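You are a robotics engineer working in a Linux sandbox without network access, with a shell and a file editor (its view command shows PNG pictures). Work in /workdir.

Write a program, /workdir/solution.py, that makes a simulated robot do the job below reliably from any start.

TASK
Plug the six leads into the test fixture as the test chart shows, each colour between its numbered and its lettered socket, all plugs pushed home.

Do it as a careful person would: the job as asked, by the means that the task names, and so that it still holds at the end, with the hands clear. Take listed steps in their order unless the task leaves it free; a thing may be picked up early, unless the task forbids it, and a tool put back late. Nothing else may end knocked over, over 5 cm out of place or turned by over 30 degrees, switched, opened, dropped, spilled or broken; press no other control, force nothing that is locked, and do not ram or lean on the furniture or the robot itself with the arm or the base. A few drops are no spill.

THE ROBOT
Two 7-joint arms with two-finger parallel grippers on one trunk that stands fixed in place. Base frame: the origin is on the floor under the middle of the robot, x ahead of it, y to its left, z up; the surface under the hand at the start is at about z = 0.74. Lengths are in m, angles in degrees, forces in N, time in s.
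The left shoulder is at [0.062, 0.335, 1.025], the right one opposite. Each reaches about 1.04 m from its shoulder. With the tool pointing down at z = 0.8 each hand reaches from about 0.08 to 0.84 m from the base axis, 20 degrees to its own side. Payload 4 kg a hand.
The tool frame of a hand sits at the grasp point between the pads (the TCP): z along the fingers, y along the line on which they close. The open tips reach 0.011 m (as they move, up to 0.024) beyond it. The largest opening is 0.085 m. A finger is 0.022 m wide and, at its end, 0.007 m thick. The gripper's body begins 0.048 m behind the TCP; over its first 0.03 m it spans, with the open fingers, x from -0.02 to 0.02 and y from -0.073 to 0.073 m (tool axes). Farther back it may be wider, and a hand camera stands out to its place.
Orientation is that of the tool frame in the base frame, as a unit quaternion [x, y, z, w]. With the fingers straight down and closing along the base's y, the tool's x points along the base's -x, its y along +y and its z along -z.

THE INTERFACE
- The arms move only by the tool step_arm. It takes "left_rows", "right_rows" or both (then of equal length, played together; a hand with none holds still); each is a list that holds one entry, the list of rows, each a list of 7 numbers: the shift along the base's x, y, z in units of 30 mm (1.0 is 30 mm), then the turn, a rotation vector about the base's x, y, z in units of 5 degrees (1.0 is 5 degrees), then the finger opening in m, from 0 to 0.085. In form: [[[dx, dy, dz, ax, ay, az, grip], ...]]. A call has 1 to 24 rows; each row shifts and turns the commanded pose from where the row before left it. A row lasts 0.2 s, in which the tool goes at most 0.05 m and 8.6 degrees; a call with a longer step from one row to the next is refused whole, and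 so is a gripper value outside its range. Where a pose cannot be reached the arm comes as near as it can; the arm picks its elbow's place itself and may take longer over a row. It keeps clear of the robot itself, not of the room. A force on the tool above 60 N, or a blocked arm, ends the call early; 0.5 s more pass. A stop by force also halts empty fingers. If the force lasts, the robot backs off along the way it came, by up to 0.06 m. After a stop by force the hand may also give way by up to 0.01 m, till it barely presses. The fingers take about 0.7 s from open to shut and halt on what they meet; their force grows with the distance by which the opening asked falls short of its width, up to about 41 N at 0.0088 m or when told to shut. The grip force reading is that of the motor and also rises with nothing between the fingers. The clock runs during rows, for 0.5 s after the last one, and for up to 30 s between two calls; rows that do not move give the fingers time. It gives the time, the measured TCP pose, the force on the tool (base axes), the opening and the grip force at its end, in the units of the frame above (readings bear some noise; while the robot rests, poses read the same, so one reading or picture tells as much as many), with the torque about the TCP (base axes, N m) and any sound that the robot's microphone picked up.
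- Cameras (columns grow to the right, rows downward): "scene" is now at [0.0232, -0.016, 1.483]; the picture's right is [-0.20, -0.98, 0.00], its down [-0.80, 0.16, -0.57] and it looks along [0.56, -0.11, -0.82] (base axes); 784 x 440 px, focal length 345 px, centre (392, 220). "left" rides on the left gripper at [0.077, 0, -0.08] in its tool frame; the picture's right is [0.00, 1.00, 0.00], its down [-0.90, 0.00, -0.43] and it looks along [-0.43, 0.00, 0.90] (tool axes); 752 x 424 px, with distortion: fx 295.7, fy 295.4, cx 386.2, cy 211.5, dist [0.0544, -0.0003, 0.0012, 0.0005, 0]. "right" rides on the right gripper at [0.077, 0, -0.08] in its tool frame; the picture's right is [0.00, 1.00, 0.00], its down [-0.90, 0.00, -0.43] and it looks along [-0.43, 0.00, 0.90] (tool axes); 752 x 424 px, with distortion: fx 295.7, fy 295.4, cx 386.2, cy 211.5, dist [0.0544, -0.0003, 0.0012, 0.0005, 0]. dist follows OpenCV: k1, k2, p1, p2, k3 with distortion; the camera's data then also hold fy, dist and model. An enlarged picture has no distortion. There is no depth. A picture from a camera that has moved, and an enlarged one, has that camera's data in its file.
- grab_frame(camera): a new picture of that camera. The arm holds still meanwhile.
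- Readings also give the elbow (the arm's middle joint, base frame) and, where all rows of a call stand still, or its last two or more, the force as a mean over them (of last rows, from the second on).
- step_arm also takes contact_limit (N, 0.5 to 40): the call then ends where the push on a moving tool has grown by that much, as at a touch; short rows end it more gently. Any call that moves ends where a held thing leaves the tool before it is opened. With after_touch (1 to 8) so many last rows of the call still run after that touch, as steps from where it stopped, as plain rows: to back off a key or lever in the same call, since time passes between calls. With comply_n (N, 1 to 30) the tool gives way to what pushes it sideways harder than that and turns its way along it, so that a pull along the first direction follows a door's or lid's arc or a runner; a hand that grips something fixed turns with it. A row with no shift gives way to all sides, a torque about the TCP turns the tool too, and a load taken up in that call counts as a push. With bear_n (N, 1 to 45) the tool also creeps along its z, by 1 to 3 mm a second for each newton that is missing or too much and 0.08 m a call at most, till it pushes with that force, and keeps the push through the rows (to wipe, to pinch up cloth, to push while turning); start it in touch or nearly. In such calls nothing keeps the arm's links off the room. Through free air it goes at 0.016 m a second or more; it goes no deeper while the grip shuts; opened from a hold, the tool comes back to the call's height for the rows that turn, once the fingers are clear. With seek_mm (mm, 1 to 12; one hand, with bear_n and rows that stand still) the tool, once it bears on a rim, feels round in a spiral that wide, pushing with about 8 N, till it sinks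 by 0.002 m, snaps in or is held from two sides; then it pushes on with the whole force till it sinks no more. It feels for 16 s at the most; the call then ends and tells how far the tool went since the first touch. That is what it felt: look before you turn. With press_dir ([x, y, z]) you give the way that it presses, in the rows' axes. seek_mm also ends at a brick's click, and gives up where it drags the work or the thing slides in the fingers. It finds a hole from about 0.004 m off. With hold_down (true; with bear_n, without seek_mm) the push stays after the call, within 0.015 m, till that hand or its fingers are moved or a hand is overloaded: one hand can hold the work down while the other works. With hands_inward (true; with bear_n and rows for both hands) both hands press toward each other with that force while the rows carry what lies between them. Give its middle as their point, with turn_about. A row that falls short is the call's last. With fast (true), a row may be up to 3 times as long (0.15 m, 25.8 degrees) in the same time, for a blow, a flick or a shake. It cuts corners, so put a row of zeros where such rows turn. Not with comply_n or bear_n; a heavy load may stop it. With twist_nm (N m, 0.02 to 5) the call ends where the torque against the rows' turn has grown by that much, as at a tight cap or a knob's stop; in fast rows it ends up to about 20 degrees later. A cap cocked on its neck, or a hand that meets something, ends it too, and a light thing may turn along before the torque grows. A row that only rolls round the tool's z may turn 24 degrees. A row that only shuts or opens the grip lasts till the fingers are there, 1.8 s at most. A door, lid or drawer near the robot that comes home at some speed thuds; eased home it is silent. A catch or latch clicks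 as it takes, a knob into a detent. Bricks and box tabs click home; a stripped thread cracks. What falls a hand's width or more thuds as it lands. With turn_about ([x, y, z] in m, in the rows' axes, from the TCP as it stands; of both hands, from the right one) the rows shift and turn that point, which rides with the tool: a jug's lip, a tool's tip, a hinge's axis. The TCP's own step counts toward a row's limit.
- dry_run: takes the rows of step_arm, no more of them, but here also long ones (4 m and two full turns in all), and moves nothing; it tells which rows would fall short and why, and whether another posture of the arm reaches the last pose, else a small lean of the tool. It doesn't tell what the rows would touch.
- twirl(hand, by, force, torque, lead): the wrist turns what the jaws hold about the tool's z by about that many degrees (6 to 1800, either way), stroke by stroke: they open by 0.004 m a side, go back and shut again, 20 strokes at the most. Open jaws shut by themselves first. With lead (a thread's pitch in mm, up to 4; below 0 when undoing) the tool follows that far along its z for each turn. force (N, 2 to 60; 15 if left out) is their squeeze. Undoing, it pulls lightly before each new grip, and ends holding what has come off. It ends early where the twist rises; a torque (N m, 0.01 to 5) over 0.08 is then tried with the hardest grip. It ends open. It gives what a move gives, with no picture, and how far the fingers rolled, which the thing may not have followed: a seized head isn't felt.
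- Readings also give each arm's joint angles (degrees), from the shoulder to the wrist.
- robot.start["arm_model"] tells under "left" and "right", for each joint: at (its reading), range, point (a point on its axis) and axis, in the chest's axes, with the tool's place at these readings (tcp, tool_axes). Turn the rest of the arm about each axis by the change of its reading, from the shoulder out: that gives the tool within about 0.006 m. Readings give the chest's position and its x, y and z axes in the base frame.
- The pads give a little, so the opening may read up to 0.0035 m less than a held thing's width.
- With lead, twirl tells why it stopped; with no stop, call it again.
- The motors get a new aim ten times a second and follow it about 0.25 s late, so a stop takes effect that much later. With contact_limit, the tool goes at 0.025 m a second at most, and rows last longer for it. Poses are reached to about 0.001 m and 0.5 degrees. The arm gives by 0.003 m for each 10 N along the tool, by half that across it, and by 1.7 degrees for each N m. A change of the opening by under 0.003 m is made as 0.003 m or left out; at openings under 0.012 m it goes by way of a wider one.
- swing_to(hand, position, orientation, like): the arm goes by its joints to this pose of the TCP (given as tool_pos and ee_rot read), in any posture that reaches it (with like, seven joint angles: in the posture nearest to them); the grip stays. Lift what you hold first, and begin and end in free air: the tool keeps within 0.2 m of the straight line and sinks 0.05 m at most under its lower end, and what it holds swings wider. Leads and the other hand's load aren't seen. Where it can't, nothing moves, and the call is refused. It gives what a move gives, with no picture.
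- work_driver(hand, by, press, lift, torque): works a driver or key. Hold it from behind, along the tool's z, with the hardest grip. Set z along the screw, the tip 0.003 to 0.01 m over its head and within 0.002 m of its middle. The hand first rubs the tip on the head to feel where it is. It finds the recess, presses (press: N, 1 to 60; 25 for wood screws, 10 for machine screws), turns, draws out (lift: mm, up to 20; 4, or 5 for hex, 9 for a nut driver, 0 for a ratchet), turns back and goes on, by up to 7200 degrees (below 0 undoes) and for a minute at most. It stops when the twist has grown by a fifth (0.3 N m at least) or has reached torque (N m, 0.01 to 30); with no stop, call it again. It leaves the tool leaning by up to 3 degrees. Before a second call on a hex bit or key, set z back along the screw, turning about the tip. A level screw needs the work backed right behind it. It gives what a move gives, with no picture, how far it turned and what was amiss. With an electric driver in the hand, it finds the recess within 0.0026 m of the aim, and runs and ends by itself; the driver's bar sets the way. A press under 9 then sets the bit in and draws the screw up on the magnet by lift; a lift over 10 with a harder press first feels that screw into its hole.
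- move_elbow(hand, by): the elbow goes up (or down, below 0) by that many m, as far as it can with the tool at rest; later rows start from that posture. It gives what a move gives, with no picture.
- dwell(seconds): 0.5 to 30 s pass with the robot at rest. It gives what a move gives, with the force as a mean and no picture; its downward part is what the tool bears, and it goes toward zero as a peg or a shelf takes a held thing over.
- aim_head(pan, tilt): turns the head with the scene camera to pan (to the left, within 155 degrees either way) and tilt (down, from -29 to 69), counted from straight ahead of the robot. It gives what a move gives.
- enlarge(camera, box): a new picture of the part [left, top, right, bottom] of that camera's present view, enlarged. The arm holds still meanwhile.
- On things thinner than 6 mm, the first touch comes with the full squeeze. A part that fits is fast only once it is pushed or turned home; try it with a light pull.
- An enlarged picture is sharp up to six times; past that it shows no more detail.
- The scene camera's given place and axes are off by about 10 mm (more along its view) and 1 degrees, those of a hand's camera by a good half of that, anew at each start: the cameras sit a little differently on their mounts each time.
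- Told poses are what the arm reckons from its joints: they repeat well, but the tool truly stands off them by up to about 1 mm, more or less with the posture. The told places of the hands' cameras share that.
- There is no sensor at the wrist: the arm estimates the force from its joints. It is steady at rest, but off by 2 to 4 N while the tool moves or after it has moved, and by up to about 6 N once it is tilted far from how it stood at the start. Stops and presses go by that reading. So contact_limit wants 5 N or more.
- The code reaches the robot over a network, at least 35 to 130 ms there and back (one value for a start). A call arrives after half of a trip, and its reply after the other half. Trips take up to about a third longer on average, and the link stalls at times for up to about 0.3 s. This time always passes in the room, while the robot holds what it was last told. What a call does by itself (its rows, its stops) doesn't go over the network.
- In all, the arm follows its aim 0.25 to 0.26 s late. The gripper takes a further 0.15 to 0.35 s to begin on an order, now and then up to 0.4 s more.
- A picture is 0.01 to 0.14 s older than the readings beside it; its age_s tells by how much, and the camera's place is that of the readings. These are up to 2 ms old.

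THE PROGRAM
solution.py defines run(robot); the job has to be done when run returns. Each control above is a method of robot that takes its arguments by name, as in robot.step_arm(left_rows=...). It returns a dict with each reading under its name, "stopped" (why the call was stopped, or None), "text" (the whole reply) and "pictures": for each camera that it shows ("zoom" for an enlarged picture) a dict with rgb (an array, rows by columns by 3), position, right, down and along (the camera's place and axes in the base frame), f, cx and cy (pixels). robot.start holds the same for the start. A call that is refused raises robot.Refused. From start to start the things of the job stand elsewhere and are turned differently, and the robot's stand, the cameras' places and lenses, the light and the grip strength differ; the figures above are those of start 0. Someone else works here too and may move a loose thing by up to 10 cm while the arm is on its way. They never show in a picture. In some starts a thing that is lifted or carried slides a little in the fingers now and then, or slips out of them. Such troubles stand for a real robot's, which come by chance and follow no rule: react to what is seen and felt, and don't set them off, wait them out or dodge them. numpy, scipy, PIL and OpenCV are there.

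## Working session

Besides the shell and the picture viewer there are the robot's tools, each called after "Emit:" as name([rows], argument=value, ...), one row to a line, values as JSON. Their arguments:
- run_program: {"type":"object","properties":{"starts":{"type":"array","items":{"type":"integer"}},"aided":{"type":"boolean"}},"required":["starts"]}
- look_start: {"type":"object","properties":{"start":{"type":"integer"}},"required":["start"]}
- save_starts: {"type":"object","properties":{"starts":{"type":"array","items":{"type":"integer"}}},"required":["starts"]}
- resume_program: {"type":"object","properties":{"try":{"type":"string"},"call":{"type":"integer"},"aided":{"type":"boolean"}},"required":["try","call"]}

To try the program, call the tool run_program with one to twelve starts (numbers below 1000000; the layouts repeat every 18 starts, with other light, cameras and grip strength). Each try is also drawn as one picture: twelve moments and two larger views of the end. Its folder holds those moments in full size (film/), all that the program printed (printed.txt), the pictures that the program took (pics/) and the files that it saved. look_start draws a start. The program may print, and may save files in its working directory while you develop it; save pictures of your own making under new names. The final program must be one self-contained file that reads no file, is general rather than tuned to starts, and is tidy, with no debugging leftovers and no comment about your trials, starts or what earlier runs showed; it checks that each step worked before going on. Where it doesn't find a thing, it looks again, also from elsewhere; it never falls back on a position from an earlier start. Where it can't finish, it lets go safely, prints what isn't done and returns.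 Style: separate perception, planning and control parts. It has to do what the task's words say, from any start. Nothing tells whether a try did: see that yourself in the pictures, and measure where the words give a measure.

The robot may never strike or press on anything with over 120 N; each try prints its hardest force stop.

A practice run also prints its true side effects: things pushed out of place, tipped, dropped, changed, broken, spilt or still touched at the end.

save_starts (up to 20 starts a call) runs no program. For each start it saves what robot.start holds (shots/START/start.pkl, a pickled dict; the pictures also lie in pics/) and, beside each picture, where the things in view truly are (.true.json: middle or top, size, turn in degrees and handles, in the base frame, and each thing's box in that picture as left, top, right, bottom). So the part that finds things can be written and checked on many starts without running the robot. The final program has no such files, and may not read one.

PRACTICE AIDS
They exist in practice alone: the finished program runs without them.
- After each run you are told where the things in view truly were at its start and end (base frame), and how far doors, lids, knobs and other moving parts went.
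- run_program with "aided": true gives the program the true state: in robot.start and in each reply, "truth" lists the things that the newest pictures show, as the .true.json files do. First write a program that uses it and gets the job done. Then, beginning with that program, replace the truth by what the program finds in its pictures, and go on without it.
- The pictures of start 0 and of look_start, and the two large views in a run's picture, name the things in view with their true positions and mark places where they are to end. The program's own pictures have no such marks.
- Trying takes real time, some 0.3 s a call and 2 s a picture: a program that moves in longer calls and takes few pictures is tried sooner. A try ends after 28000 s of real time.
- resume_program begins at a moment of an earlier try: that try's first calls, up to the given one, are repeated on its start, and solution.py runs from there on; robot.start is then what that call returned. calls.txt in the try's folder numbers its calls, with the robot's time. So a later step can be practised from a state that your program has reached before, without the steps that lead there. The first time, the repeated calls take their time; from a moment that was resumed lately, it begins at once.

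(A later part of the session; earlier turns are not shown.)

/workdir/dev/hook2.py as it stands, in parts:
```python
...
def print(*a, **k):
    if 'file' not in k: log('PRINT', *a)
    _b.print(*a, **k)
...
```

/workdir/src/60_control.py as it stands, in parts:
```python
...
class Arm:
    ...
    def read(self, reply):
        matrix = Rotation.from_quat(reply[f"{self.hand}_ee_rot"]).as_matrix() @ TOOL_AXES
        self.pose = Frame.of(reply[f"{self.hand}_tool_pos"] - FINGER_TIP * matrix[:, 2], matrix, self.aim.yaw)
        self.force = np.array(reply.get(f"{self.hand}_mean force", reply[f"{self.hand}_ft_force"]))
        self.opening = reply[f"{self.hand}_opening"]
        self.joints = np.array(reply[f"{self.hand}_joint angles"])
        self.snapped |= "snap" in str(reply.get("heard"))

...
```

```bash
cd /workdir && cat src/70_job.py; cat dev/build.sh; cat dev/hook2.py; cat dev/turns.py
```

```text
# ======================================================================================
# Control: one hand at work
# ======================================================================================

PUSH_FORCE = {TWO_PIN: 31.0, BARREL: 25.0}
PUSHES = [(0.75, 0, 0), (1, 0, 0), (1, 0, 0.001), (1, 0, -0.001), (1.1, 0.001, 0), (1.1, -0.001, 0)]  # strength, y, z


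class Hand:
    """An arm with its camera. `fixture` is where this arm, with its own small errors, finds the fixture."""

    def __init__(self, robot, name):
        self.name, self.arm, self.reach = name, Arm(robot, name), Reach(robot.start, name)
        self.camera = Camera(robot, name, self.arm)
        self.fixture = None

    def park(self):
        self.arm.swing(park_pose(self.name), PARK_POSTURE)

    def calibrate(self, fixture):
        for _ in range(3):
            pictures = []
            for pose in calibration_poses(self.reach, fixture):
                self.arm.try_move(pose)
                self.arm.hold_still(1)
                pictures.append(self.camera.look().picture)
            mount, found, error = calibrate(pictures, fixture, [0.015, 0.015, 0.003, 1.5])
            if error < 1.5:
                self.camera.mount, self.fixture = mount, found
                self.camera.balance = colour_balance(View(pictures[0], mount), found)
                return
            fixture = fixture.shifted(np.array([-0.02, 0.0, 0.01]))
        raise Setback(f"the {self.name} camera does not make out the sockets")

    def sight(self, point, half):
        return Sight(self.camera.look_at(point + box_part((-half, half), (-half, half), (0,))), self.fixture)

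    def inspect(self, plug, kinds):
        """Looks at a plug from close by: which of these kinds it is, where exactly it lies, and what lies round it."""
        sights = []
        middle = plug.frame.outer([-0.015, 0, 0])
        for pose in close_look_poses(self.reach, self.fixture, middle):
            self.arm.try_move(pose)
            self.arm.hold_still(1)
            sights.append(self.sight(middle, 0.075))
        bench_z = bench_frame(self.fixture).origin[2]
        plug = measure_plug(sights, plug, kinds, bench_z) if len(sights) > 1 else None
        if plug is None:
            raise Setback("it was not seen from close by")
        return plug, find_clutter(sights, plug, bench_z)

    def approach(self, grasp, above):
        """Brings the open fingers to just over a grasp."""
        arm = self.arm
        arm.set_grip(grasp.opening)
        path = [replace(above, origin=np.r_[above.origin[:2], max(above.origin[2], arm.aim.origin[2])]), above]
        if not arm.can_follow(*path, grasp.landing, grasp.pose):
            raise Setback("the arm cannot follow the way to it")
        arm.move(*path)
        arm.lower_to(grasp.landing.shifted((0.02 - grasp.entry[2]) * UP))
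        if any(grasp.entry):
            arm.move(grasp.landing, grasp.pose.shifted(grasp.entry[2] * UP), step=0.005, contact_limit=TOUCH)

    def grip(self, grasp):
        self.arm.set_grip(0.0)
        opening = self.arm.opening
        if not grasp.widths[0] < opening < grasp.widths[1]:
            self.arm.set_grip(grasp.opening)
            raise Setback(f"the fingers shut to {1000 * opening:.1f} mm")

    def take(self, plug, grasp):
        """Grips a plug that lies under the fingers. Gives the plug as it sits in the hand's frame."""
        again = fit_plug([self.sight(plug.frame.origin, 0.03)], plug, LYING_DOUBT * [1, 1, 0.01, 1, 0.01, 0.01])
        if again.quality < 0.2 or np.linalg.norm(again.frame.origin - plug.frame.origin) > 0.003:
            raise Setback("it has moved")
        self.arm.lower_to(grasp.pose)
        held = as_held(plug, self.arm.pose)
        self.grip(grasp)
        return held

    def carry(self, *poses):
        """Moves with a plug in the fingers; makes sure that it stays there and that no cord is pulled taut."""
        opening = self.arm.opening
        try:
            self.arm.move(*poses, step=0.025, turn=7.0, contact_limit=TOUCH)
        finally:
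            if self.arm.opening < opening - 0.003:
                raise Setback("it slipped in the fingers")

    def look_at_held(self, held):
        expected = replace(held, frame=self.arm.pose.carry(held.frame))
        return self.sight(expected.frame.outer([-0.004, 0, 0]), 0.035), expected

    def check_held(self, held, strict):
        """Looks how a plug sits in the fingers. Only its place to the side can be measured finely."""
        sight, expected = self.look_at_held(held)
        seen = fit_plug([sight], expected, HELD_DOUBT)
        off = np.linalg.norm(np.diff(sight.view.project([seen.frame.origin, expected.frame.origin]), axis=0))
        if seen.quality > 0.2 and off < 0.004 * sight.view.scale_at(seen.frame.origin):
            aside = np.clip(expected.frame.inner(seen.frame.origin)[1], -0.0015, 0.0015)
            return replace(held, frame=held.frame.shifted(aside * held.frame.axes[:, 1]))
        if strict:
            raise Setback("it does not sit in the fingers as it was taken")
        return held

    def lay_down(self, pose, opening):
        if self.arm.aim.origin[2] > pose.origin[2] + 0.03:
            self.arm.try_move(pose.shifted(0.02 * UP), step=0.02)
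        self.arm.try_move(pose.shifted(0.001 * UP), step=0.005, contact_limit=TOUCH)
        self.arm.set_grip(opening)

    def plug_in(self, held, seat):
        """Sets a held plug into its socket, pushes, and lets go. Tells whether it snapped home."""
        arm, ahead = self.arm, self.fixture.axes[:, 0]
        home = self.fixture.carry(seat).carry(held.frame.inverse)
        mouth = home.shifted(-PIN_LENGTH[held.kind] * ahead)

        def entered():
            return arm.snapped or (arm.pose.origin - mouth.origin) @ ahead > 0.0023

        self.carry(mouth.shifted(0.035 * UP - 0.007 * ahead), mouth.shifted(-0.007 * ahead))
        off = arm.aim.origin - arm.pose.origin
        arm.snapped, arm.idle_force = False, arm.force
        arm.try_move(mouth.shifted(0.008 * ahead + off * ramp(np.abs(off), 0.0004, 0.001)), step=0.003)
        if not entered():
            arm.ease_off(ahead)
            arm.hold_still(6, bear_n=14, seek_mm=5, press_dir=ahead.tolist())
            arm.aim = arm.pose
            found = self.fixture.axes.T @ (arm.pose.origin - home.origin) * (0, 1, 1)
            home = home.shifted(self.fixture.axes @ found * ramp(np.linalg.norm(found), 0.0005, 0.002))
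        if not entered():
            raise Setback("it did not find the socket")
        self.push_home(home, PUSH_FORCE[held.kind])
        arm.set_grip(BODY_WIDTH[held.kind] + 0.01)
        return arm.snapped

    def push_home(self, home, force):
        """Pushes until the plug snaps or slides in the fingers. Each new push allows for how the arm gave way sideways."""
        arm, ahead = self.arm, self.fixture.axes[:, 0]
        furthest = home.shifted(0.003 * ahead)
        for count, (strength, y, z) in enumerate(PUSHES):
            if count:
                give = self.fixture.axes.T @ (arm.pose.origin - arm.aim.origin)
                depth = (arm.pose.origin - home.origin) @ ahead
                offset = np.r_[depth, np.clip((y, z) - give[1:], -0.003, 0.003)]
                arm.try_move(home.shifted(self.fixture.axes @ offset), step=0.006)
            arm.push(ahead, furthest, strength * force)
            if arm.snapped or (furthest.origin - arm.pose.origin) @ ahead <= 0:
                break
        arm.ease_off(ahead)

    def press_home(self, grasp, force):
        """Grips a plug that stands proud of its socket, and pushes. Tells whether it snapped home."""
        arm = self.arm
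        arm.lower_to(grasp.pose)
        arm.snapped, arm.idle_force = False, arm.force
        self.grip(grasp)
        self.push_home(grasp.pose.shifted((HOME_X - PROUD_X + 0.001) * self.fixture.axes[:, 0] + DROOP * UP), force)
        return arm.snapped


# ======================================================================================
# The job
# ======================================================================================

MOST_TURNS, MOST_SETBACKS = 48, 8
TIP_OVER = 42.0  # by how much a plug that stands on its edge is rolled before it is let go


class Job:
    def __init__(self, robot):
        self.robot = robot
        self.hands = {name: Hand(robot, name) for name in HANDS}
        self.head = Camera(robot, "scene")
        self.fixture = self.planner = self.mat_edge = self.unused_face = None
        self.seated, self.setbacks, self.shifts = {}, Counter(), Counter()

    def prepare(self):
        for hand in self.hands.values():
            hand.park()
        self.locate_fixture()
        for hand in self.hands.values():
            hand.calibrate(self.fixture)
            self.fixture = hand.fixture
            hand.arm.try_move(park_pose(hand.name))
            hand.park()
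        found = [hand.fixture for hand in self.hands.values()]
        self.fixture = Frame(np.mean([frame.origin for frame in found], axis=0), np.mean([frame.yaw for frame in found]))
        chart = self.look_at_chart()
        self.locate_fixture()
        self.mat_edge = find_mat_edge(self.bench_sight((-0.5, -0.1), (-0.4, 0.4)), self.fixture)
        self.unused_face = self.face_view()
        self.planner = Planner({name: hand.reach for name, hand in self.hands.items()}, self.fixture, chart, self.seated)

    def locate_fixture(self):
        """Finds the fixture with the head camera and takes that camera's bearings on it."""
        for y in (0.0, 0.3, -0.3):
            rough = self.fixture or find_fixture(self.head.turn_to(np.array([0.6, y, ROUGH_BENCH_Z])))
            if rough is None:
                continue
            self.head.turn_to(rough.outer([-0.1, y / 3, 0]))
            view = self.head.look_at(rough.outer(box_part((0,), (-0.38, 0.38), (-0.06, 0.06))))
            doubt = [0.0005, 0.0005, 0.0005, 0.1] if self.fixture else [0.03, 0.03, 0.003, 3.0]
            mount, fixture, error = calibrate([view.picture], rough, doubt)
            if error < 1.5:
                self.head.mount, self.fixture = mount, fixture
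                self.head.balance = colour_balance(View(view.picture, mount), fixture)
                return
        raise Setback("the test fixture was not found")

    def look_at_chart(self):
        for y, half in ((0.0, 0.38), (0.0, 0.28), (0.2, 0.3), (-0.2, 0.3), (0.0, 0.5)):
            self.head.turn_to(self.fixture.outer([0.22, y, 0.2]))
            with suppress(Setback):
                return read_chart(self.head.look_at(self.fixture.outer(box_part((0.22,), (y - half, y + half), (0.0, 0.42)))))
        raise Setback("the test chart could not be read")

    def bench_sight(self, xs, ys):
        view = self.head.look_at(bench_frame(self.fixture).outer(box_part(xs, ys, (0,))))
        return Sight(view, self.fixture, self.mat_edge or -np.inf)

    def face_view(self):
        return self.head.look_at(self.fixture.outer(box_part((0, -0.04), (-0.3, 0.3), (-0.05, 0.05))))

    def check_sockets(self):
        """Looks which plugs are still in their sockets, and which of them stand proud."""
        view = self.face_view()
        for name in list(self.seated):
            state = socket_state(view, self.unused_face, self.fixture, self.planner.chart[name])
            if state == EMPTY:
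                del self.seated[name]
            elif state == PROUD and self.setbacks[name] < MOST_SETBACKS:
                self.seated[name] = PROUD

    def survey(self):
        sights = [self.bench_sight((self.mat_edge - 0.04, 0.01), ys) for ys in ((-0.04, 0.52), (-0.52, 0.04))]
        return Layout(sights, self.fixture, self.mat_edge, set(self.planner.chart) - set(self.seated))

    def work(self):
        planner = self.planner
        for _ in range(MOST_TURNS):
            self.check_sockets()
            layout = self.survey()
            proud = [planner.set_in(name, self.fixture) for name, state in self.seated.items() if state == PROUD]
            order = Order(planner, layout.plugs)
            loose = sorted(layout.plugs.values(), key=lambda p: order.trouble(p.name) + 2 * max(self.setbacks[p.name] - 2, 0))
            plug = next((plug for plug in proud + loose if self.setbacks[plug.name] < MOST_SETBACKS), None)
            if plug is None:
                return
            self.seated.pop(plug.name, None)
            names = planner.hands_for(plug)
            if not names:
                self.setbacks[plug.name] += 2
                continue
            hand = self.hands[names[self.setbacks[plug.name] % len(names)]]
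            try:
                if plug in proud:
                    self.press_home(hand, plug.name, layout)
                else:
                    self.handle(hand, plug, layout)
            except (Setback, self.robot.Refused) as setback:
                print(f"{plug.colour} {plug.kind} plug: {setback}")
                self.setbacks[plug.name] += 1
            self.withdraw(hand)

    def handle(self, hand, plug, layout):
        """Plugs a plug in, or else moves it to where that can be done."""
        planner = self.planner
        plug, clutter = hand.inspect(plug, [kind for kind in KINDS if (plug.colour, kind) not in self.seated])
        attempts = self.setbacks[plug.name] + self.shifts[plug.name]
        grasp = planner.freest(hand.name, planner.ways_in(hand.name, plug), clutter)
        direct = grasp is not None and hindrance(grasp, clutter) < 14 + 10 * attempts
        if not direct:
            grasp = planner.freest(hand.name, planner.workable(hand.name, shifting_grasps(plug)), clutter)
            self.setbacks[plug.name] += self.shifts[plug.name] > 1
            self.shifts[plug.name] += 1
        if grasp is None:
            raise Setback("there is no way to take it")
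        only_hemmed_in = not direct and attempts % 3 < 2 and any(any(planner.ways_in(name, plug)) for name in HANDS)
        drawn = planner.way_out(hand.name, plug, grasp, clutter, only_hemmed_in)
        hand.approach(grasp, planner.raised(grasp.landing))
        held = hand.take(plug, grasp)
        try:
            hand.carry(grasp.pose.shifted(SKIM_HEIGHT * UP), drawn)
            if not only_hemmed_in:
                hand.carry(planner.raised(drawn))
            if only_hemmed_in or (attempts < 5 and cord_on(*hand.look_at_held(held))):
                hand.lay_down(drawn.shifted(-SKIM_HEIGHT * UP), grasp.opening)
            elif direct:
                hand.carry(planner.showing_pose(hand.name, plug.name))
                snapped = hand.plug_in(hand.check_held(held, attempts < 3), planner.seat(plug.name))
                self.seated[plug.name] = HOME if snapped else PROUD
        finally:
            if hand.arm.grip == 0:
                self.put_down(hand, held, grasp, layout)
        if self.seated.get(plug.name) == PROUD:
            self.press_home(hand, plug.name, layout)

    def press_home(self, hand, name, layout):
        """Takes fresh grips on a plug that stands proud and pushes it home, or else takes it out again."""
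        self.seated.pop(name, None)
        plug = self.planner.set_in(name, hand.fixture)
        grasps = [grasp for choice in (shoulder_grasps, pressing_grasps)
                  for grasp in list(self.planner.ways_in(hand.name, plug, choice(plug)))[:1]]
        self.seated[name] = PROUD
        if not grasps:
            raise Setback("there is no way to take it")
        for grasp in grasps:
            hand.approach(grasp, self.planner.raised(grasp.pose))
            if hand.press_home(grasp, 1.3 * PUSH_FORCE[plug.kind]):
                self.seated[name] = HOME
                hand.arm.set_grip(grasp.opening)
                return
        del self.seated[name]
        self.put_down(hand, as_held(plug, grasp.pose), grasp, layout)
        raise Setback("it did not snap home")

    def put_down(self, hand, held, grasp, layout):
        arm = hand.arm
        arm.aim = arm.pose
        if self.fixture.inner(arm.pose.origin)[0] > -0.06:
            arm.try_move(arm.pose.shifted(-0.035 * self.fixture.axes[:, 0]), step=0.01)
        if arm.opening > 0.001:
            with suppress(Setback):
                hand.carry(self.planner.raised(arm.aim))
                plug = replace(held, frame=arm.pose.carry(held.frame))
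                tip_over = TIP_OVER * (-1) ** self.shifts[plug.name]
                pose = self.planner.resting_pose(hand.name, plug, replace(grasp, pose=arm.pose), layout, tip_over) or grasp.pose
                hand.carry(self.planner.raised(pose))
                hand.lay_down(pose, grasp.opening + 0.004)
        if arm.grip == 0:
            hand.lay_down(self.planner.raised(arm.aim, 0.015), grasp.opening + 0.004)

    def withdraw(self, hand):
        """Takes an open hand up and out of the head camera's view."""
        arm = hand.arm
        arm.aim = arm.pose
        height = self.planner.bench.inner(arm.pose.origin)[2]
        if height < 0.16:
            back = -0.004 * self.fixture.axes[:, 0]
            arm.try_move(arm.pose.shifted(0.03 * UP + back), self.planner.raised(arm.pose.shifted(4 * back), 0.2))
        arm.try_move(park_pose(hand.name), step=0.048, turn=8.4)
        hand.park()


def run(robot):
    job = Job(robot)
    try:
        job.prepare()
        job.work()
    except (Setback, robot.Refused) as setback:
        print(f"Stopped: {setback}")
    left = [f"{colour} {kind}" for colour, kind in product(COLOURS, KINDS) if job.seated.get((colour, kind)) != HOME]
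    print("Not plugged in: " + ", ".join(left) if left else "All twelve plugs are home.")
#!/bin/bash
cd /workdir
if [ "$1" = final ]; then cat src/*.py > solution.py; else cat src/*.py dev/hook.py dev/hook2.py > solution.py; fi
python3 -m pyflakes solution.py 2>/dev/null; (cd /tmp && python3 -c "exec(open('/workdir/solution.py').read())") && wc -l solution.py
_watch('fit_plug', lambda a, r: f"{len(a[0])} {_p(r)} moved {_f(a[1].frame.relate(r.frame))}" + _tr(r))
_watch('find_clutter')
_watch('measure_plug', lambda a, r: _p(r))
_watch('cord_on', lambda a, r: 'TRAPPED' if r else '-')
_watch('read_chart', lambda a, r: ' '.join(c + s for (c, k), s in r.items()))
def _tr(p):
    t = {x['name']: x for x in _S['truth'] or []}.get(f'{p.colour} {p.kind} plug')
    return '' if t is None else f" TRUE d{np.round((p.frame.origin - t['centre']) * 1000, 1)} yaw {wrap(t['yaw'] + 90):.0f} tilt {t.get('tilt')}"
def _method(cls, name, say):
    fn = getattr(cls, name)
    def g(*a, **k):
        try: r = fn(*a, **k)
        except Exception as e:
            log(name, 'raised', repr(e)); raise
        s = say(a, r)
        if s: log(name, s)
        return r
    setattr(cls, name, g)
def _lay(a, r):
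    record('layout', *a[1:], a[0].plugs)
    miss = set(a[4]) - set(a[0].plugs)
    return ' '.join(f"{p.colour[:3]}{p.kind[0]}({(a[2].inner(p.frame.origin)[0]*1000):.0f},{(a[2].inner(p.frame.origin)[1]*1000):.0f},{p.frame.yaw:.0f},q{p.quality:.1f})" for _, p in sorted(a[0].plugs.items())) + (f' MISSING {miss}' if miss else '')
_method(Layout, '__init__', _lay)
def _ord(a, r):
    o = a[0]; loose = o.loose; out = []
    while loose:
        n = min(loose, key=lambda n: o.trouble(n, loose)); out.append(('k' if n[0] == 'black' else n[0][0]) + n[1][0].upper()); loose = loose - {n}
    return 'ORDER ' + ' '.join(out) + f' {o.remainder(o.loose):.1f}'
_method(Order, '__init__', _ord)
_sp = socket_state
def socket_state(*a):
    r = _sp(*a)
    if r != HOME: log('SOCKET', a[3], r); record('socket_state', a, r)
    return r
_h = Job.handle
def _handle(s, hand, plug, *a):
    log('=====', hand.name, _p(plug)); return _h(s, hand, plug, *a)
Job.handle = _handle
_t = Hand.take
def _take(s, plug, grasp, *a):
    log('grasp', _f(plug.frame.relate(grasp.pose)), f'open {grasp.opening*1000:.0f} yaw {grasp.pose.yaw:.0f} snag {hindrance(grasp, _S["clutter"]):.0f} entry {np.round(np.array(grasp.entry)*1000)}'); record('grasp', plug, grasp)
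    r = _t(s, plug, grasp, *a); log('took', _f(r.frame), f'{s.arm.opening*1000:.1f}'); return r
Hand.take = _take
_method(Hand, 'inspect', lambda a, r: _S.update(clutter=r[1]))
_method(Planner, 'way_out', lambda a, r: f'{np.round((r.origin-a[3].pose.origin)*1000)} stay={a[5]}')
_method(Planner, 'resting_pose', lambda a, r: _f(r))
_ph = Hand.press_home
def _press_home(s, grasp, strain):
    _S['trace'] = []; _S['home'] = grasp.pose.origin + 0.006 * s.fixture.axes[:, 0]; log('press grasp', _f(s.fixture.relate(grasp.pose)))
    try: return _ph(s, grasp, strain)
    finally: log('press_home', ' '.join(_S.pop('trace')))
Hand.press_home = _press_home
_pi = Hand.plug_in
def _plug_in(s, held, seat):
    _S['trace'] = []; _S['home'] = s.fixture.carry(seat).carry(held.frame.relate(Frame(np.zeros(3)))).origin
    try: return _pi(s, held, seat)
    finally: log('plug_in', ' '.join(_S.pop('trace')))
Hand.plug_in = _plug_in
def _rd(a, r):
    arm = a[0]
    if 'trace' in _S:
        d = (arm.pose.origin - _S['home']) * 1000
        _S['trace'].append(f"{d[0]:.1f},{d[1]:.1f},{d[2]:.1f}/{-arm.force[0]:.0f}N" + ('*' + str(a[1]['heard']) if a[1].get('heard') else ''))
_method(Arm, 'read', _rd)
import builtins as _b
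def print(*a, **k):
    if 'file' not in k: log('PRINT', *a)
    _b.print(*a, **k)
_run = run
def run(robot):
    t = _time.time()
    try: _run(_Spy(robot))
    except Exception:
        log(_tb.format_exc()); raise
    log('real', round(_time.time() - t))
import sys,re,glob
def turns(r):
    out=[];cur=None
    for l in open(f'/workdir/runs/{r}/log.txt'):
        w=l.split()
        if '=====' in l:
            cur=dict(call=int(w[0][1:]),n=('k' if w[4]=='black' else w[4][0])+w[5][0].upper(),h=w[3][0],f='',lines=[]);out.append(cur)
        if cur is None: continue
        cur['lines'].append(l)
        if 'measure_plug' in l and 'None' not in l:
            a=[float(x) for x in re.search(r'\| (.*?)\)',l).group(1).split()]
            if abs(a[1])>8: cur['f']+=f'p{a[1]:.0f}'
            if abs(a[2])>12: cur['f']+=f'r{a[2]:.0f}'
        if '] grasp' in l and '[0. 0. 0.]' not in l: cur['f']+='e'
        if 'stay=True' in l: cur['f']+='s'
        if 'resting_pose' in l: cur['f']+='R'
        if 'TRAPPED' in l: cur['f']+='T'
        if '] plug_in' in l and 'raised' not in l: cur['f']+='+' if 'snap' in l else '-'
        if '] press_home' in l and 'raised' not in l: cur['f']+='P+' if 'snap' in l else 'P-'
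        if 'PRINT' in l and 'plug:' in l: cur['f']+='!'+''.join(x[0] for x in l.split('plug: ')[1].split()[-3:])
        if 'SOCKET' in l: cur['f']+=f'<{w[3]}{w[4][0]}>'
        if 'MISSING' in l: cur['f']+='?'
    return out
if __name__=='__main__':
    if len(sys.argv)==2:
        for d in sorted(glob.glob(f'/workdir/runs/{sys.argv[1]}_*'),key=lambda d:int(d.split('start')[1])):
            r=d.split('/')[-1];print(r[9:]+':',*[(f"{i}." if t['f']!='+' else '')+t['n']+(':'+t['f'] if t['f']!='+' else '') for i,t in enumerate(turns(r))])
    else:
        T=turns(sys.argv[1])
        for i in eval(sys.argv[2]):
            for l in T[i]['lines']:
                if 'ORDER' not in l and 'cord_on -' not in l and 'raised' not in l and not ('fit_plug 3' in l): print(l.rstrip()[:int(sys.argv[3]) if len(sys.argv)>3 else 210])
```

```bash
cd /workdir && cat src/30_chart.py | head -40; cat dev/hook.py; cat dev/survm.py; cat dev/load.py; python3 dev/turns.py 014; du -sh runs; df -h /workdir | tail -1
```

```text
# ======================================================================================
# Perception: colours and the chart
# ======================================================================================

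HUES = {"red": (-25, 12), "orange": (12, 38), "yellow": (38, 72), "blue": (200, 250)}


def vivid_shares(rgb):
    """How surely each pixel is red, orange, yellow and blue."""
    hue, saturation, value = cv2.split(cv2.cvtColor(rgb, cv2.COLOR_RGB2HSV))
    hue -= 8 * ramp(value, 130, 230) * ramp(hue, 12, 38)  # overexposed orange tends to yellow
    vivid = ramp(saturation, 0.22, 0.36) * ramp(saturation * value, 14, 26)
    return np.stack([vivid * ramp(np.abs(wrap(hue - (low + high) / 2)) - (high - low) / 2, 2, -2)
                     for low, high in HUES.values()], -1)


def chart_bars(rgb):
    """The left and right ends of the chart's coloured bars, as pixels."""
    paper = ndimage.maximum_filter(rgb.min(-1), (21, 1)) > 0.6 * np.percentile(rgb.min(-1), 90)
    bars = []
    for share in np.moveaxis(vivid_shares(rgb), -1, 0):
        count, labels = cv2.connectedComponents(cv2.morphologyEx((share > 0.5).astype(np.uint8), cv2.MORPH_OPEN,
                                                                 np.ones((2, 9))))
        found = []
        for label in range(1, count):
            pixels = np.argwhere(labels == label)[:, ::-1]
            spreads, ways = np.linalg.eigh(np.cov(pixels.T))
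            half = np.sqrt(3 * spreads[1]) * ways[:, 1] * np.sign(ways[0, 1])
            if half[0] > 40 and spreads[1] > 100 * spreads[0] and paper[labels == label].mean() > 0.9:
                found.append((half[0], [pixels.mean(0) - half, pixels.mean(0) + half]))
        if found:
            bars.append(max(found, key=lambda bar: bar[0])[1])
    return np.array(bars, np.float32)


def glyph_pattern(ink):
    left, top, width, height = cv2.boundingRect(ink)
    pattern = cv2.resize(ink[top:top + height, left:left + width].astype(np.float32), (16, 24),
                         interpolation=cv2.INTER_AREA)

# ---- development recorder
import pickle as _pickle, dataclasses as _dc, time as _time, traceback as _tb
np.set_printoptions(precision=4, suppress=True, linewidth=200)
_S = dict(n=0, calls=0, clock=0.0, truth=None)
def log(*a): print(f"[{_S['calls']} {_S['clock']:.0f}s]", *a, file=open('log.txt', 'a'))
def _plain(o):
    if isinstance(o, dict):
        return {k: _plain(v) for k, v in o.items() if k not in ('rgb', 'shares', 'blank')}
    if isinstance(o, (list, tuple, set)): return type(o)(_plain(v) for v in o)
    if type(o).__name__ == 'View': return {'__c': 'View', **_plain({k: v for k, v in vars(o).items() if k in ('picture','balance','centre','axes','focal','middle','size')})}
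    if isinstance(o, np.ndarray) and o.size > 3000000: return None
    if type(o).__name__ in globals() and hasattr(o, '__dict__'): return {'__c': type(o).__name__, **_plain(vars(o))}
    if callable(o): return None
    return o
def record(name, *o):
    with open('rec.pkl', 'ab') as f: _pickle.dump((name, _S['calls'], _plain(o), _S['truth']), f)
def _watch(name, say=None):
    if name not in globals(): return
    fn = globals()[name]
    def g(*a, **k):
        t = _time.time()
        try: r = fn(*a, **k)
        except Exception as e:
            record(name, a, k, None); log(name, 'raised', repr(e)); raise
        record(name, a, k, r)
        if say: log(name, say(a, r), f'({_time.time() - t:.1f}s)')
        return r
    globals()[name] = g
class _Spy:
    def __init__(s, r): s._r = r; s.start = r.start; s.Refused = r.Refused
    def __getattr__(s, n):
        def f(**k):
            try: rep = getattr(s._r, n)(**k)
            except s.Refused as e:
                log('REFUSED', n, e); raise
            _S['calls'] += 1; _S['clock'] = rep.get('clock', _S['clock']); _S['truth'] = rep.get('truth', _S['truth'])
            for p in rep['pictures'].values(): p['n'] = _S['n']; _S['n'] += 1
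            x = [l for l in rep['text'].split('\n') if not l.startswith(('left_', 'right_', 'chest', 'head ', 'clock', 'left joints', 'right joints', 'taken', 'every row')) and 'times; it' not in l]
            if x: log('  ', n, ' | '.join(x).replace('; the commanded pose is now the measured one', '')[:260])
            return rep
        return f
def _f(fr): return 'None' if fr is None else f"({fr.origin[0]*1000:.1f} {fr.origin[1]*1000:.1f} {fr.origin[2]*1000:.1f} | {fr.yaw:.1f} {fr.pitch:.1f} {fr.roll:.1f})"
def _p(p): return 'None' if p is None else f"{p.colour} {p.kind} {_f(p.frame)} q{p.quality:.2f}"
_watch('calibrate', lambda a, r: f"mount {np.round(r[0]*1000,1)} {_f(r[1])} err {r[2]:.2f} n {len(a[0])}")
exec(open('/workdir/dev/surv.py').read().split("if __name__")[0])
# usage: survm.py NNN '{start:[idx]}' cols step
ims=[im for s,idx in eval(sys.argv[2]).items() for im in tops(f'{sys.argv[1]}_start{s}',idx,float(sys.argv[4])/1000)]
cols=int(sys.argv[3])
while len(ims)%cols: ims.append(ims[0]*0)
cv2.imwrite('/workdir/dev/a.png',np.vstack([np.hstack(ims[i:i+cols]) for i in range(0,len(ims),cols)]))
import pickle,sys,glob,time,os
exec(''.join(open(f).read() for f in sorted(glob.glob('/workdir/src/*.py'))))
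sys.path.insert(0,'/workdir/dev');from mont import montage
np.set_printoptions(precision=4,suppress=True,linewidth=170)
def _f(fr): return 'None' if fr is None else f"({fr.origin[0]*1000:.1f} {fr.origin[1]*1000:.1f} {fr.origin[2]*1000:.1f} | {fr.yaw:.1f} {fr.pitch:.1f} {fr.roll:.1f})"
fmt=_f
def fp(p): return 'None' if p is None else f"{p.colour} {p.kind} {_f(p.frame)} q{p.quality:.2f}"
class Pic(dict):
    def __missing__(s,k):
        if k!='rgb':raise KeyError(k)
        s['rgb']=cv2.imread(s['file'])[...,::-1].copy();return s['rgb']
def rundir(r): return f'/workdir/runs/{r}'
def recs(r,name=None):
    d=rundir(r);files=sorted((f for f in glob.glob(d+'/pics/*.png') if not os.path.basename(f).startswith('000')),key=lambda f:int(os.path.basename(f).split('_')[0]))
    def un(o):
        if isinstance(o,dict):
            if '__c' in o:
                x=object.__new__(globals()[o['__c']]);x.__dict__.update({k:un(v) for k,v in o.items() if k!='__c'});return x
            if 'along' in o and 'n' in o: return Pic(o,file=files[o['n']] if o['n']<len(files) else None)
            return {k:un(v) for k,v in o.items()}
        if isinstance(o,(list,tuple,set)):return type(o)(un(v) for v in o)
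        return o
    with open(d+'/rec.pkl','rb') as f:
        while True:
            try:n,c,o,t=pickle.load(f)
            except EOFError:return
            if name is None or n==name or n in name.split(','): yield n,c,un(o),{x['name']:x for x in t or []}
def bgr(a): return np.clip(a,0,255).astype(np.uint8)[...,::-1].copy()
def label(i,t): cv2.putText(i,str(t),(3,15),0,0.5,(0,0,0),3);cv2.putText(i,str(t),(3,15),0,0.5,(0,255,255),1);return i
0: 0.oT:!itf oT wT yT yB bB oB 7.kT:s 8.kT:s kT 10.kB:s wB bT 13.kB:T kB rT 16.rB:R 17.rB:R rB
1: wT oT yT 3.kT:T oB 5.yB:s 6.yB:s!dos 7.yB:e!dos 8.yB:e!dos rT rB bB 12.yB:e!dos 13.yB:e!dos wB 15.bT:T 16.bT:T 17.bT:T 18.bT:T 19.bT:T 20.kB:R!iwt kB 22.kT:se 23.kT:r24se!ihm 24.kT:se 25.kT:p-10+ 26.yB:e!ihm 27.yB:!iws 28.yB:s
2: oT wT yT kT oB 5.yB:s 6.yB:s 7.yB:R 8.yB:e+ bB wB bT rT kB rB
3: oT wT yT oB 4.yB:T 5.yB:sR!iws 6.yB:T 7.yB:T 8.yB:T 9.yB:T 10.yB:T 11.yB:T 12.yB:T yB wB rT kT kB 18.bB:e!dos rB 20.bB:e!dos 21.bB:e!dos 22.bB:e!dos 23.bB:e!dos 24.bB:e-P+ 25.bT:!wti 26.bT:R 27.bT:T 28.bT:R 29.bT:r-88!ihm 30.bT:r-88!ihm 31.bT:r-88
4: yB wT 2.rT:R rT kB oB oT 7.yT:e+ kT bB rB wB 12.bT:!wti 13.bT:R 14.bT:R 15.bT:R 16.bT:R 17.bT:p-9R 18.bT:p-24r-78!ihm 19.bT:p-24r-78!ihm
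5: oT bB wT yT bT 5.yB:T 6.yB:T 7.yB:T 8.yB:p-8T 9.yB:T 10.yB:T yB kB 13.kT:s!t3m 14.kT:r24eR kT oB 17.wB:e+ 18.rT:R 19.rT:T 20.rT:R 21.rT:T 22.rT:R 23.rT:R rT 25.rB:-P-P-!t0m<Ee>
7: bB oB wT oT kT yT 6.yB:-P+ 7.bT:R 8.bT:T 9.bT:R 10.bT:!wti wB rT 13.bT:!wti 14.kB:eT 15.kB:R!iwt 16.kB:p-23R!iwt 17.kB:R!iwt 18.kB:p-19+ 19.rB:R 20.rB:R 21.rB:R 22.rB:R 23.rB:R 24.rB:R rB 26.bT:!wti 27.bT:!wti
8: wT yT yB kB oB oT kT 7.wB:e+ bB 9.bT:-P+ rT rB
9: wT yT 2.yB:!itf 3.yB:!itf yB kB oB 7.oT:s oT bB 10.bT:eR 11.kT:p-12eR 12.kT:p-10r61R 13.kT:p-12r75T 14.kT:p-14r79R 15.kT:p-15r84R bT wB 18.rT:R 19.rT:R 20.rT:T 21.rT:T 22.rT:T 23.rT:R 24.rT:R 25.rT:R rT rB 28.kT:p29r89!ihm 29.kT:p30r-89!t0m 30.kT:p-10r50e!ihm
10: yB oB kB oT wB wT 6.yT:s 7.yT:s yT rT 10.kT:e+ bB bT rB
12: wT oT yT oB yB kB 6.kT:p-10R 7.kT:p-8+ bB 9.wB:e!ihm 10.wB:e+ 11.bT:T 12.bT:T 13.bT:T 14.bT:T 15.bT:T 16.bT:T 17.bT:T 18.bT:T 19.bT:T 20.bT:s 21.bT:T bT rT 24.rB:-P+
13: oB kB yB 3.kT:sR!iws oT wB wT rT 8.rB:e+ 9.yT:eR 10.yT:e+ 11.kT:e+ bB 13.bT:T 14.bT:T 15.bT:T 16.bT:T 17.bT:T 18.bT:T 19.bT:T 20.bT:T 21.bT:T 22.bT:s bT
3.3G	runs
/dev/vda        252G  5.0G   77G   7% /
```

```bash
cd /workdir && cat dev/surv.py; python3 dev/survm.py 014 '{4:[0,9,10,12,13,14,15,16,17,18]}' 2 1.3
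```

```text
exec(open('/workdir/dev/load.py').read())
# usage: surv.py run first last [cols] [step_mm]
def tops(run,idx=None,step=0.002,yr=0.48):
    turns=[l.split() for l in open(rundir(run)+'/log.txt') if '=====' in l]
    for i,(n,c,o,t) in enumerate(recs(run,'layout')):
        if idx is not None and i not in idx: continue
        sights,fx=o[0],o[1]
        sh=Sheet(bench_frame(fx,0.004),(-0.39,0.045),(-yr,yr),step/2)
        img=np.zeros(sh.shape+(3,),np.float32)
        for s in sights:
            p,m=sh.paint(s.view); img[m]=p[m]
        img=cv2.resize(bgr(img),None,fx=0.5,fy=0.5,interpolation=cv2.INTER_AREA)
        nx=[w for w in turns if int(w[0][1:])>=c][:1]
        yield label(img,f"{run[9:]}:{i} "+(f"{nx[0][3][0]} {nx[0][4]} {nx[0][5][0]}" if nx else ''))
if __name__=='__main__':
    run=sys.argv[1]; idx=eval(sys.argv[2]); cols=int(sys.argv[3]) if len(sys.argv)>3 else 4; step=float(sys.argv[4])/1000 if len(sys.argv)>4 else 0.002
    ims=list(tops(run,idx,step))
    while len(ims)%cols: ims.append(ims[0]*0)
    cv2.imwrite('/workdir/dev/a.png',np.vstack([np.hstack(ims[i:i+cols]) for i in range(0,len(ims),cols)]))
```

View /workdir/dev/a.png

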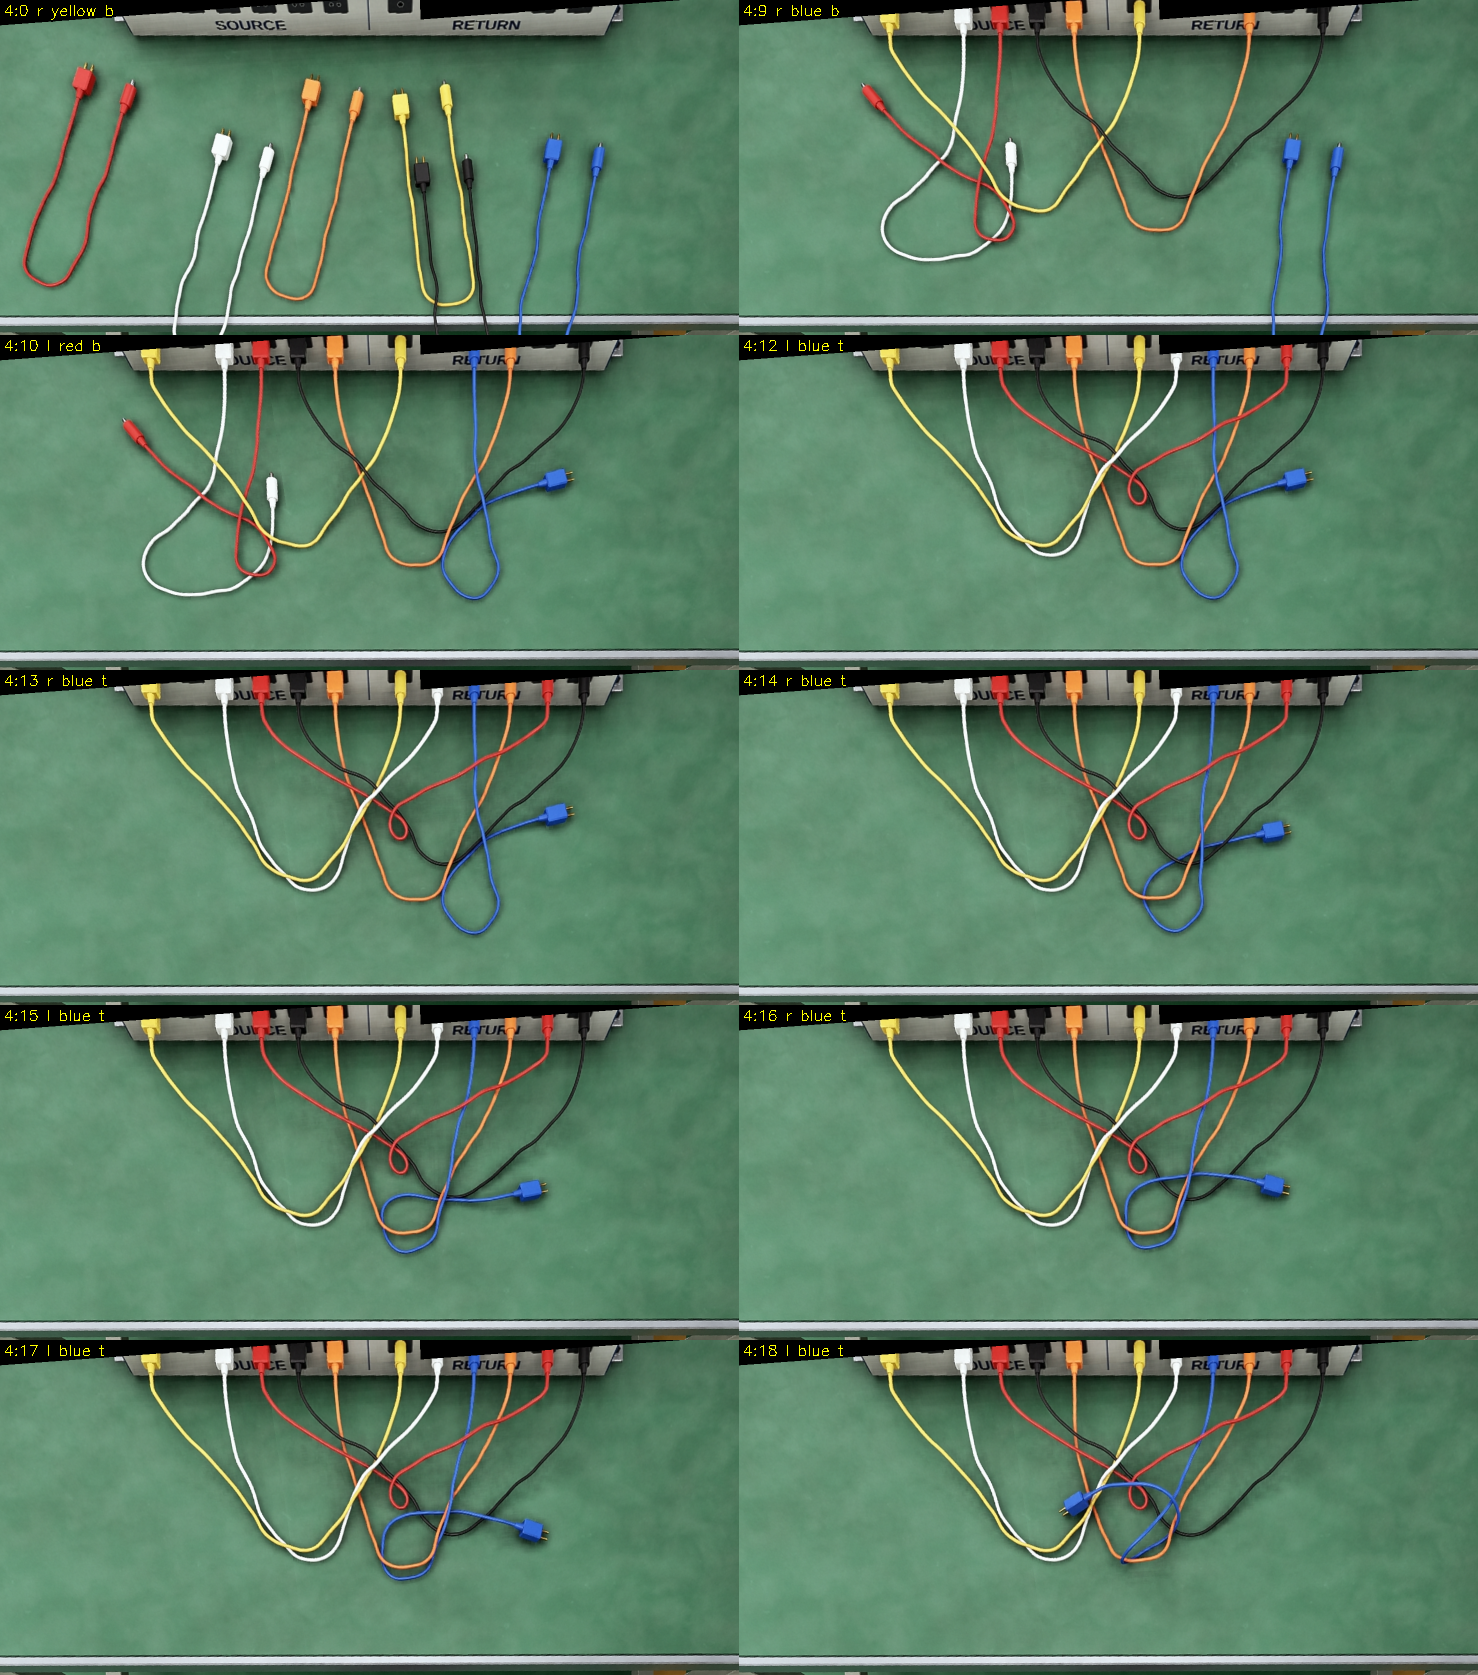

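```bash
cd /workdir && cat dev/init_m.py; cat dev/t_plan.py
```

```text
exec(open('/workdir/dev/load.py').read())
L=pickle.load(open('/workdir/dev/init.pkl','rb'))
ids=eval(sys.argv[1]);cols=int(sys.argv[2]);step=float(sys.argv[3])/1000
ims=[]
for s in ids:
    views,fx,e=L[s]
    sh=Sheet(bench_frame(fx,0.004),(-0.42,0.045),(-0.46,0.46),step/2)
    img=np.zeros(sh.shape+(3,),np.float32)
    for v in views:
        p,m=sh.paint(v); img[m]=p[m]
    ims.append(label(cv2.resize(bgr(img),None,fx=0.5,fy=0.5,interpolation=cv2.INTER_AREA),f'{s} {fx.origin[0]:.3f} {fx.origin[1]:.3f}'))
while len(ims)%cols: ims.append(ims[0]*0)
cv2.imwrite('/workdir/dev/a.png',np.vstack([np.hstack(ims[i:i+cols]) for i in range(0,len(ims),cols)]))
exec(open('/workdir/dev/load.py').read())
L=pickle.load(open('/workdir/dev/init.pkl','rb'));P=pickle.load(open('/workdir/dev/initp.pkl','rb'))
CH={(c,k):s for c,ss in {'yellow':'1A','blue':'2C','white':'3B','red':'4E','black':'5F','orange':'6D'}.items() for k,s in zip(KINDS,ss)}
def nm(n): return ('k' if n[0]=='black' else n[0][0])+n[1][0].upper()
def planner(s,fx,seated=None):
    st=pickle.load(open(f'/workdir/shots/{s%18}/start.pkl','rb'))
    return Planner({h:Reach(st,h) for h in HANDS},fx,CH,seated or {})
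if __name__=='__main__':
  for s,(views,fx,e) in sorted(L.items()):
    pl=planner(s,fx);t0=time.time();o=Order(pl,P[s]);loose=o.loose;out=[]
    while loose:
        n=min(loose,key=lambda n:o.trouble(n,loose))
        leads={c:tuple((c,k) for k in KINDS if (c,k) in loose) for c in COLOURS};e_=KINDS.index(n[1])
        d=min([least_gap(o.places[n],o.course(c,l)[1-e_] if c==n[0] else o.course(c,l)) for c,l in leads.items() if len(l)<2]+[1])
        ov=sum(least_gap(o.course(n[0],leads[n[0]])[e_],o.course(c,l))<.008 for c,l in leads.items() if len(l)<2 and c!=n[0])
        ok=any(any(pl.ways_in(h,P[s][n])) for h in HANDS)
        out.append(nm(n)+'^'*ov+(f'({d*1000:.0f})' if d<0.03 else '')+'!'*(not ok));loose=loose-{n}
    print(s,f'{o.remainder(o.loose):.1f}',*out,f'{time.time()-t0:.1f}s')
```

```bash
cd /workdir; python3 -c "
import pickle,glob
exec(open('/workdir/dev/load.py').read())
print(sorted(pickle.load(open('/workdir/dev/init.pkl','rb'))))"; python3 dev/init_m.py 'range(17)' 3 1.7; python3 dev/t_plan.py
```

```text
[0, 1, 2, 3, 4, 5, 6, 7, 8, 9, 10, 11, 12, 13, 14, 15, 16]
0 17.0 oT wT yT yB wB^(25) bB bT kB oB^^^(21) rT kT^ rB 0.4s
1 11.5 oT wT yT kT oB^^ kB bB yB^^ wB^(25) bT rT rB! 0.4s
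2 13.0 oT wT yT oB^ yB^ wB^ kT(20) rT bB bT^ kB rB 0.4s
3 12.7 oT wT yT kT oB^^ kB bB yB^^ wB^(23) bT rT rB 0.3s
4 13.7 yB kB bB oB oT wT yT^^(8) kT^ wB^(29) bT rT rB 0.4s
5 13.4 oT wT yT yB kT bB bT kB oB^^^(24) wB^^ rT! rB! 0.4s
6 13.9 wT yT oB^ yB^ kT(25) bB oT^ wB^ bT kB rT rB(22) 0.4s
7 18.2 bB kB oB oT kT^ wT yT^^ yB^ wB^(27) bT^ rT rB 0.3s
8 13.9 kB wT yT yB oB^ oT^ kT^ wB^(12) rT rB bB bT 0.4s
9 13.5 wT yT yB oB^ oT^ wB^(27) kT(21) bB bT kB rT! rB! 0.3s
10 11.1 kB yB wB wT yT^ kT oB! bB oT^^^ bT rT rB! 0.3s
11 13.7 oT wT yT kB oB^ yB^^ kT^ wB^ rT rB bB bT 0.4s
12 16.4 oT wT kB yT kT oB^^(23) yB^ wB^(5) rT rB bB bT 0.4s
13 16.7 wT oB kB yB^ kT oT^ wB rT bB rB yT^^^^(5) bT 0.3s
14 16.1 yT yB oB! kB oT^ wB^ wT^ kT(13) rT rB bB bT 0.4s
15 15.2 yT kB yB oB^ oT^ wB^ kT^(10) bB wT^ bT rT rB 0.4s
16 14.6 kB bB oB oT kT^ yB^^ wB wT rT yT^^^(22) bT rB 0.5s
```

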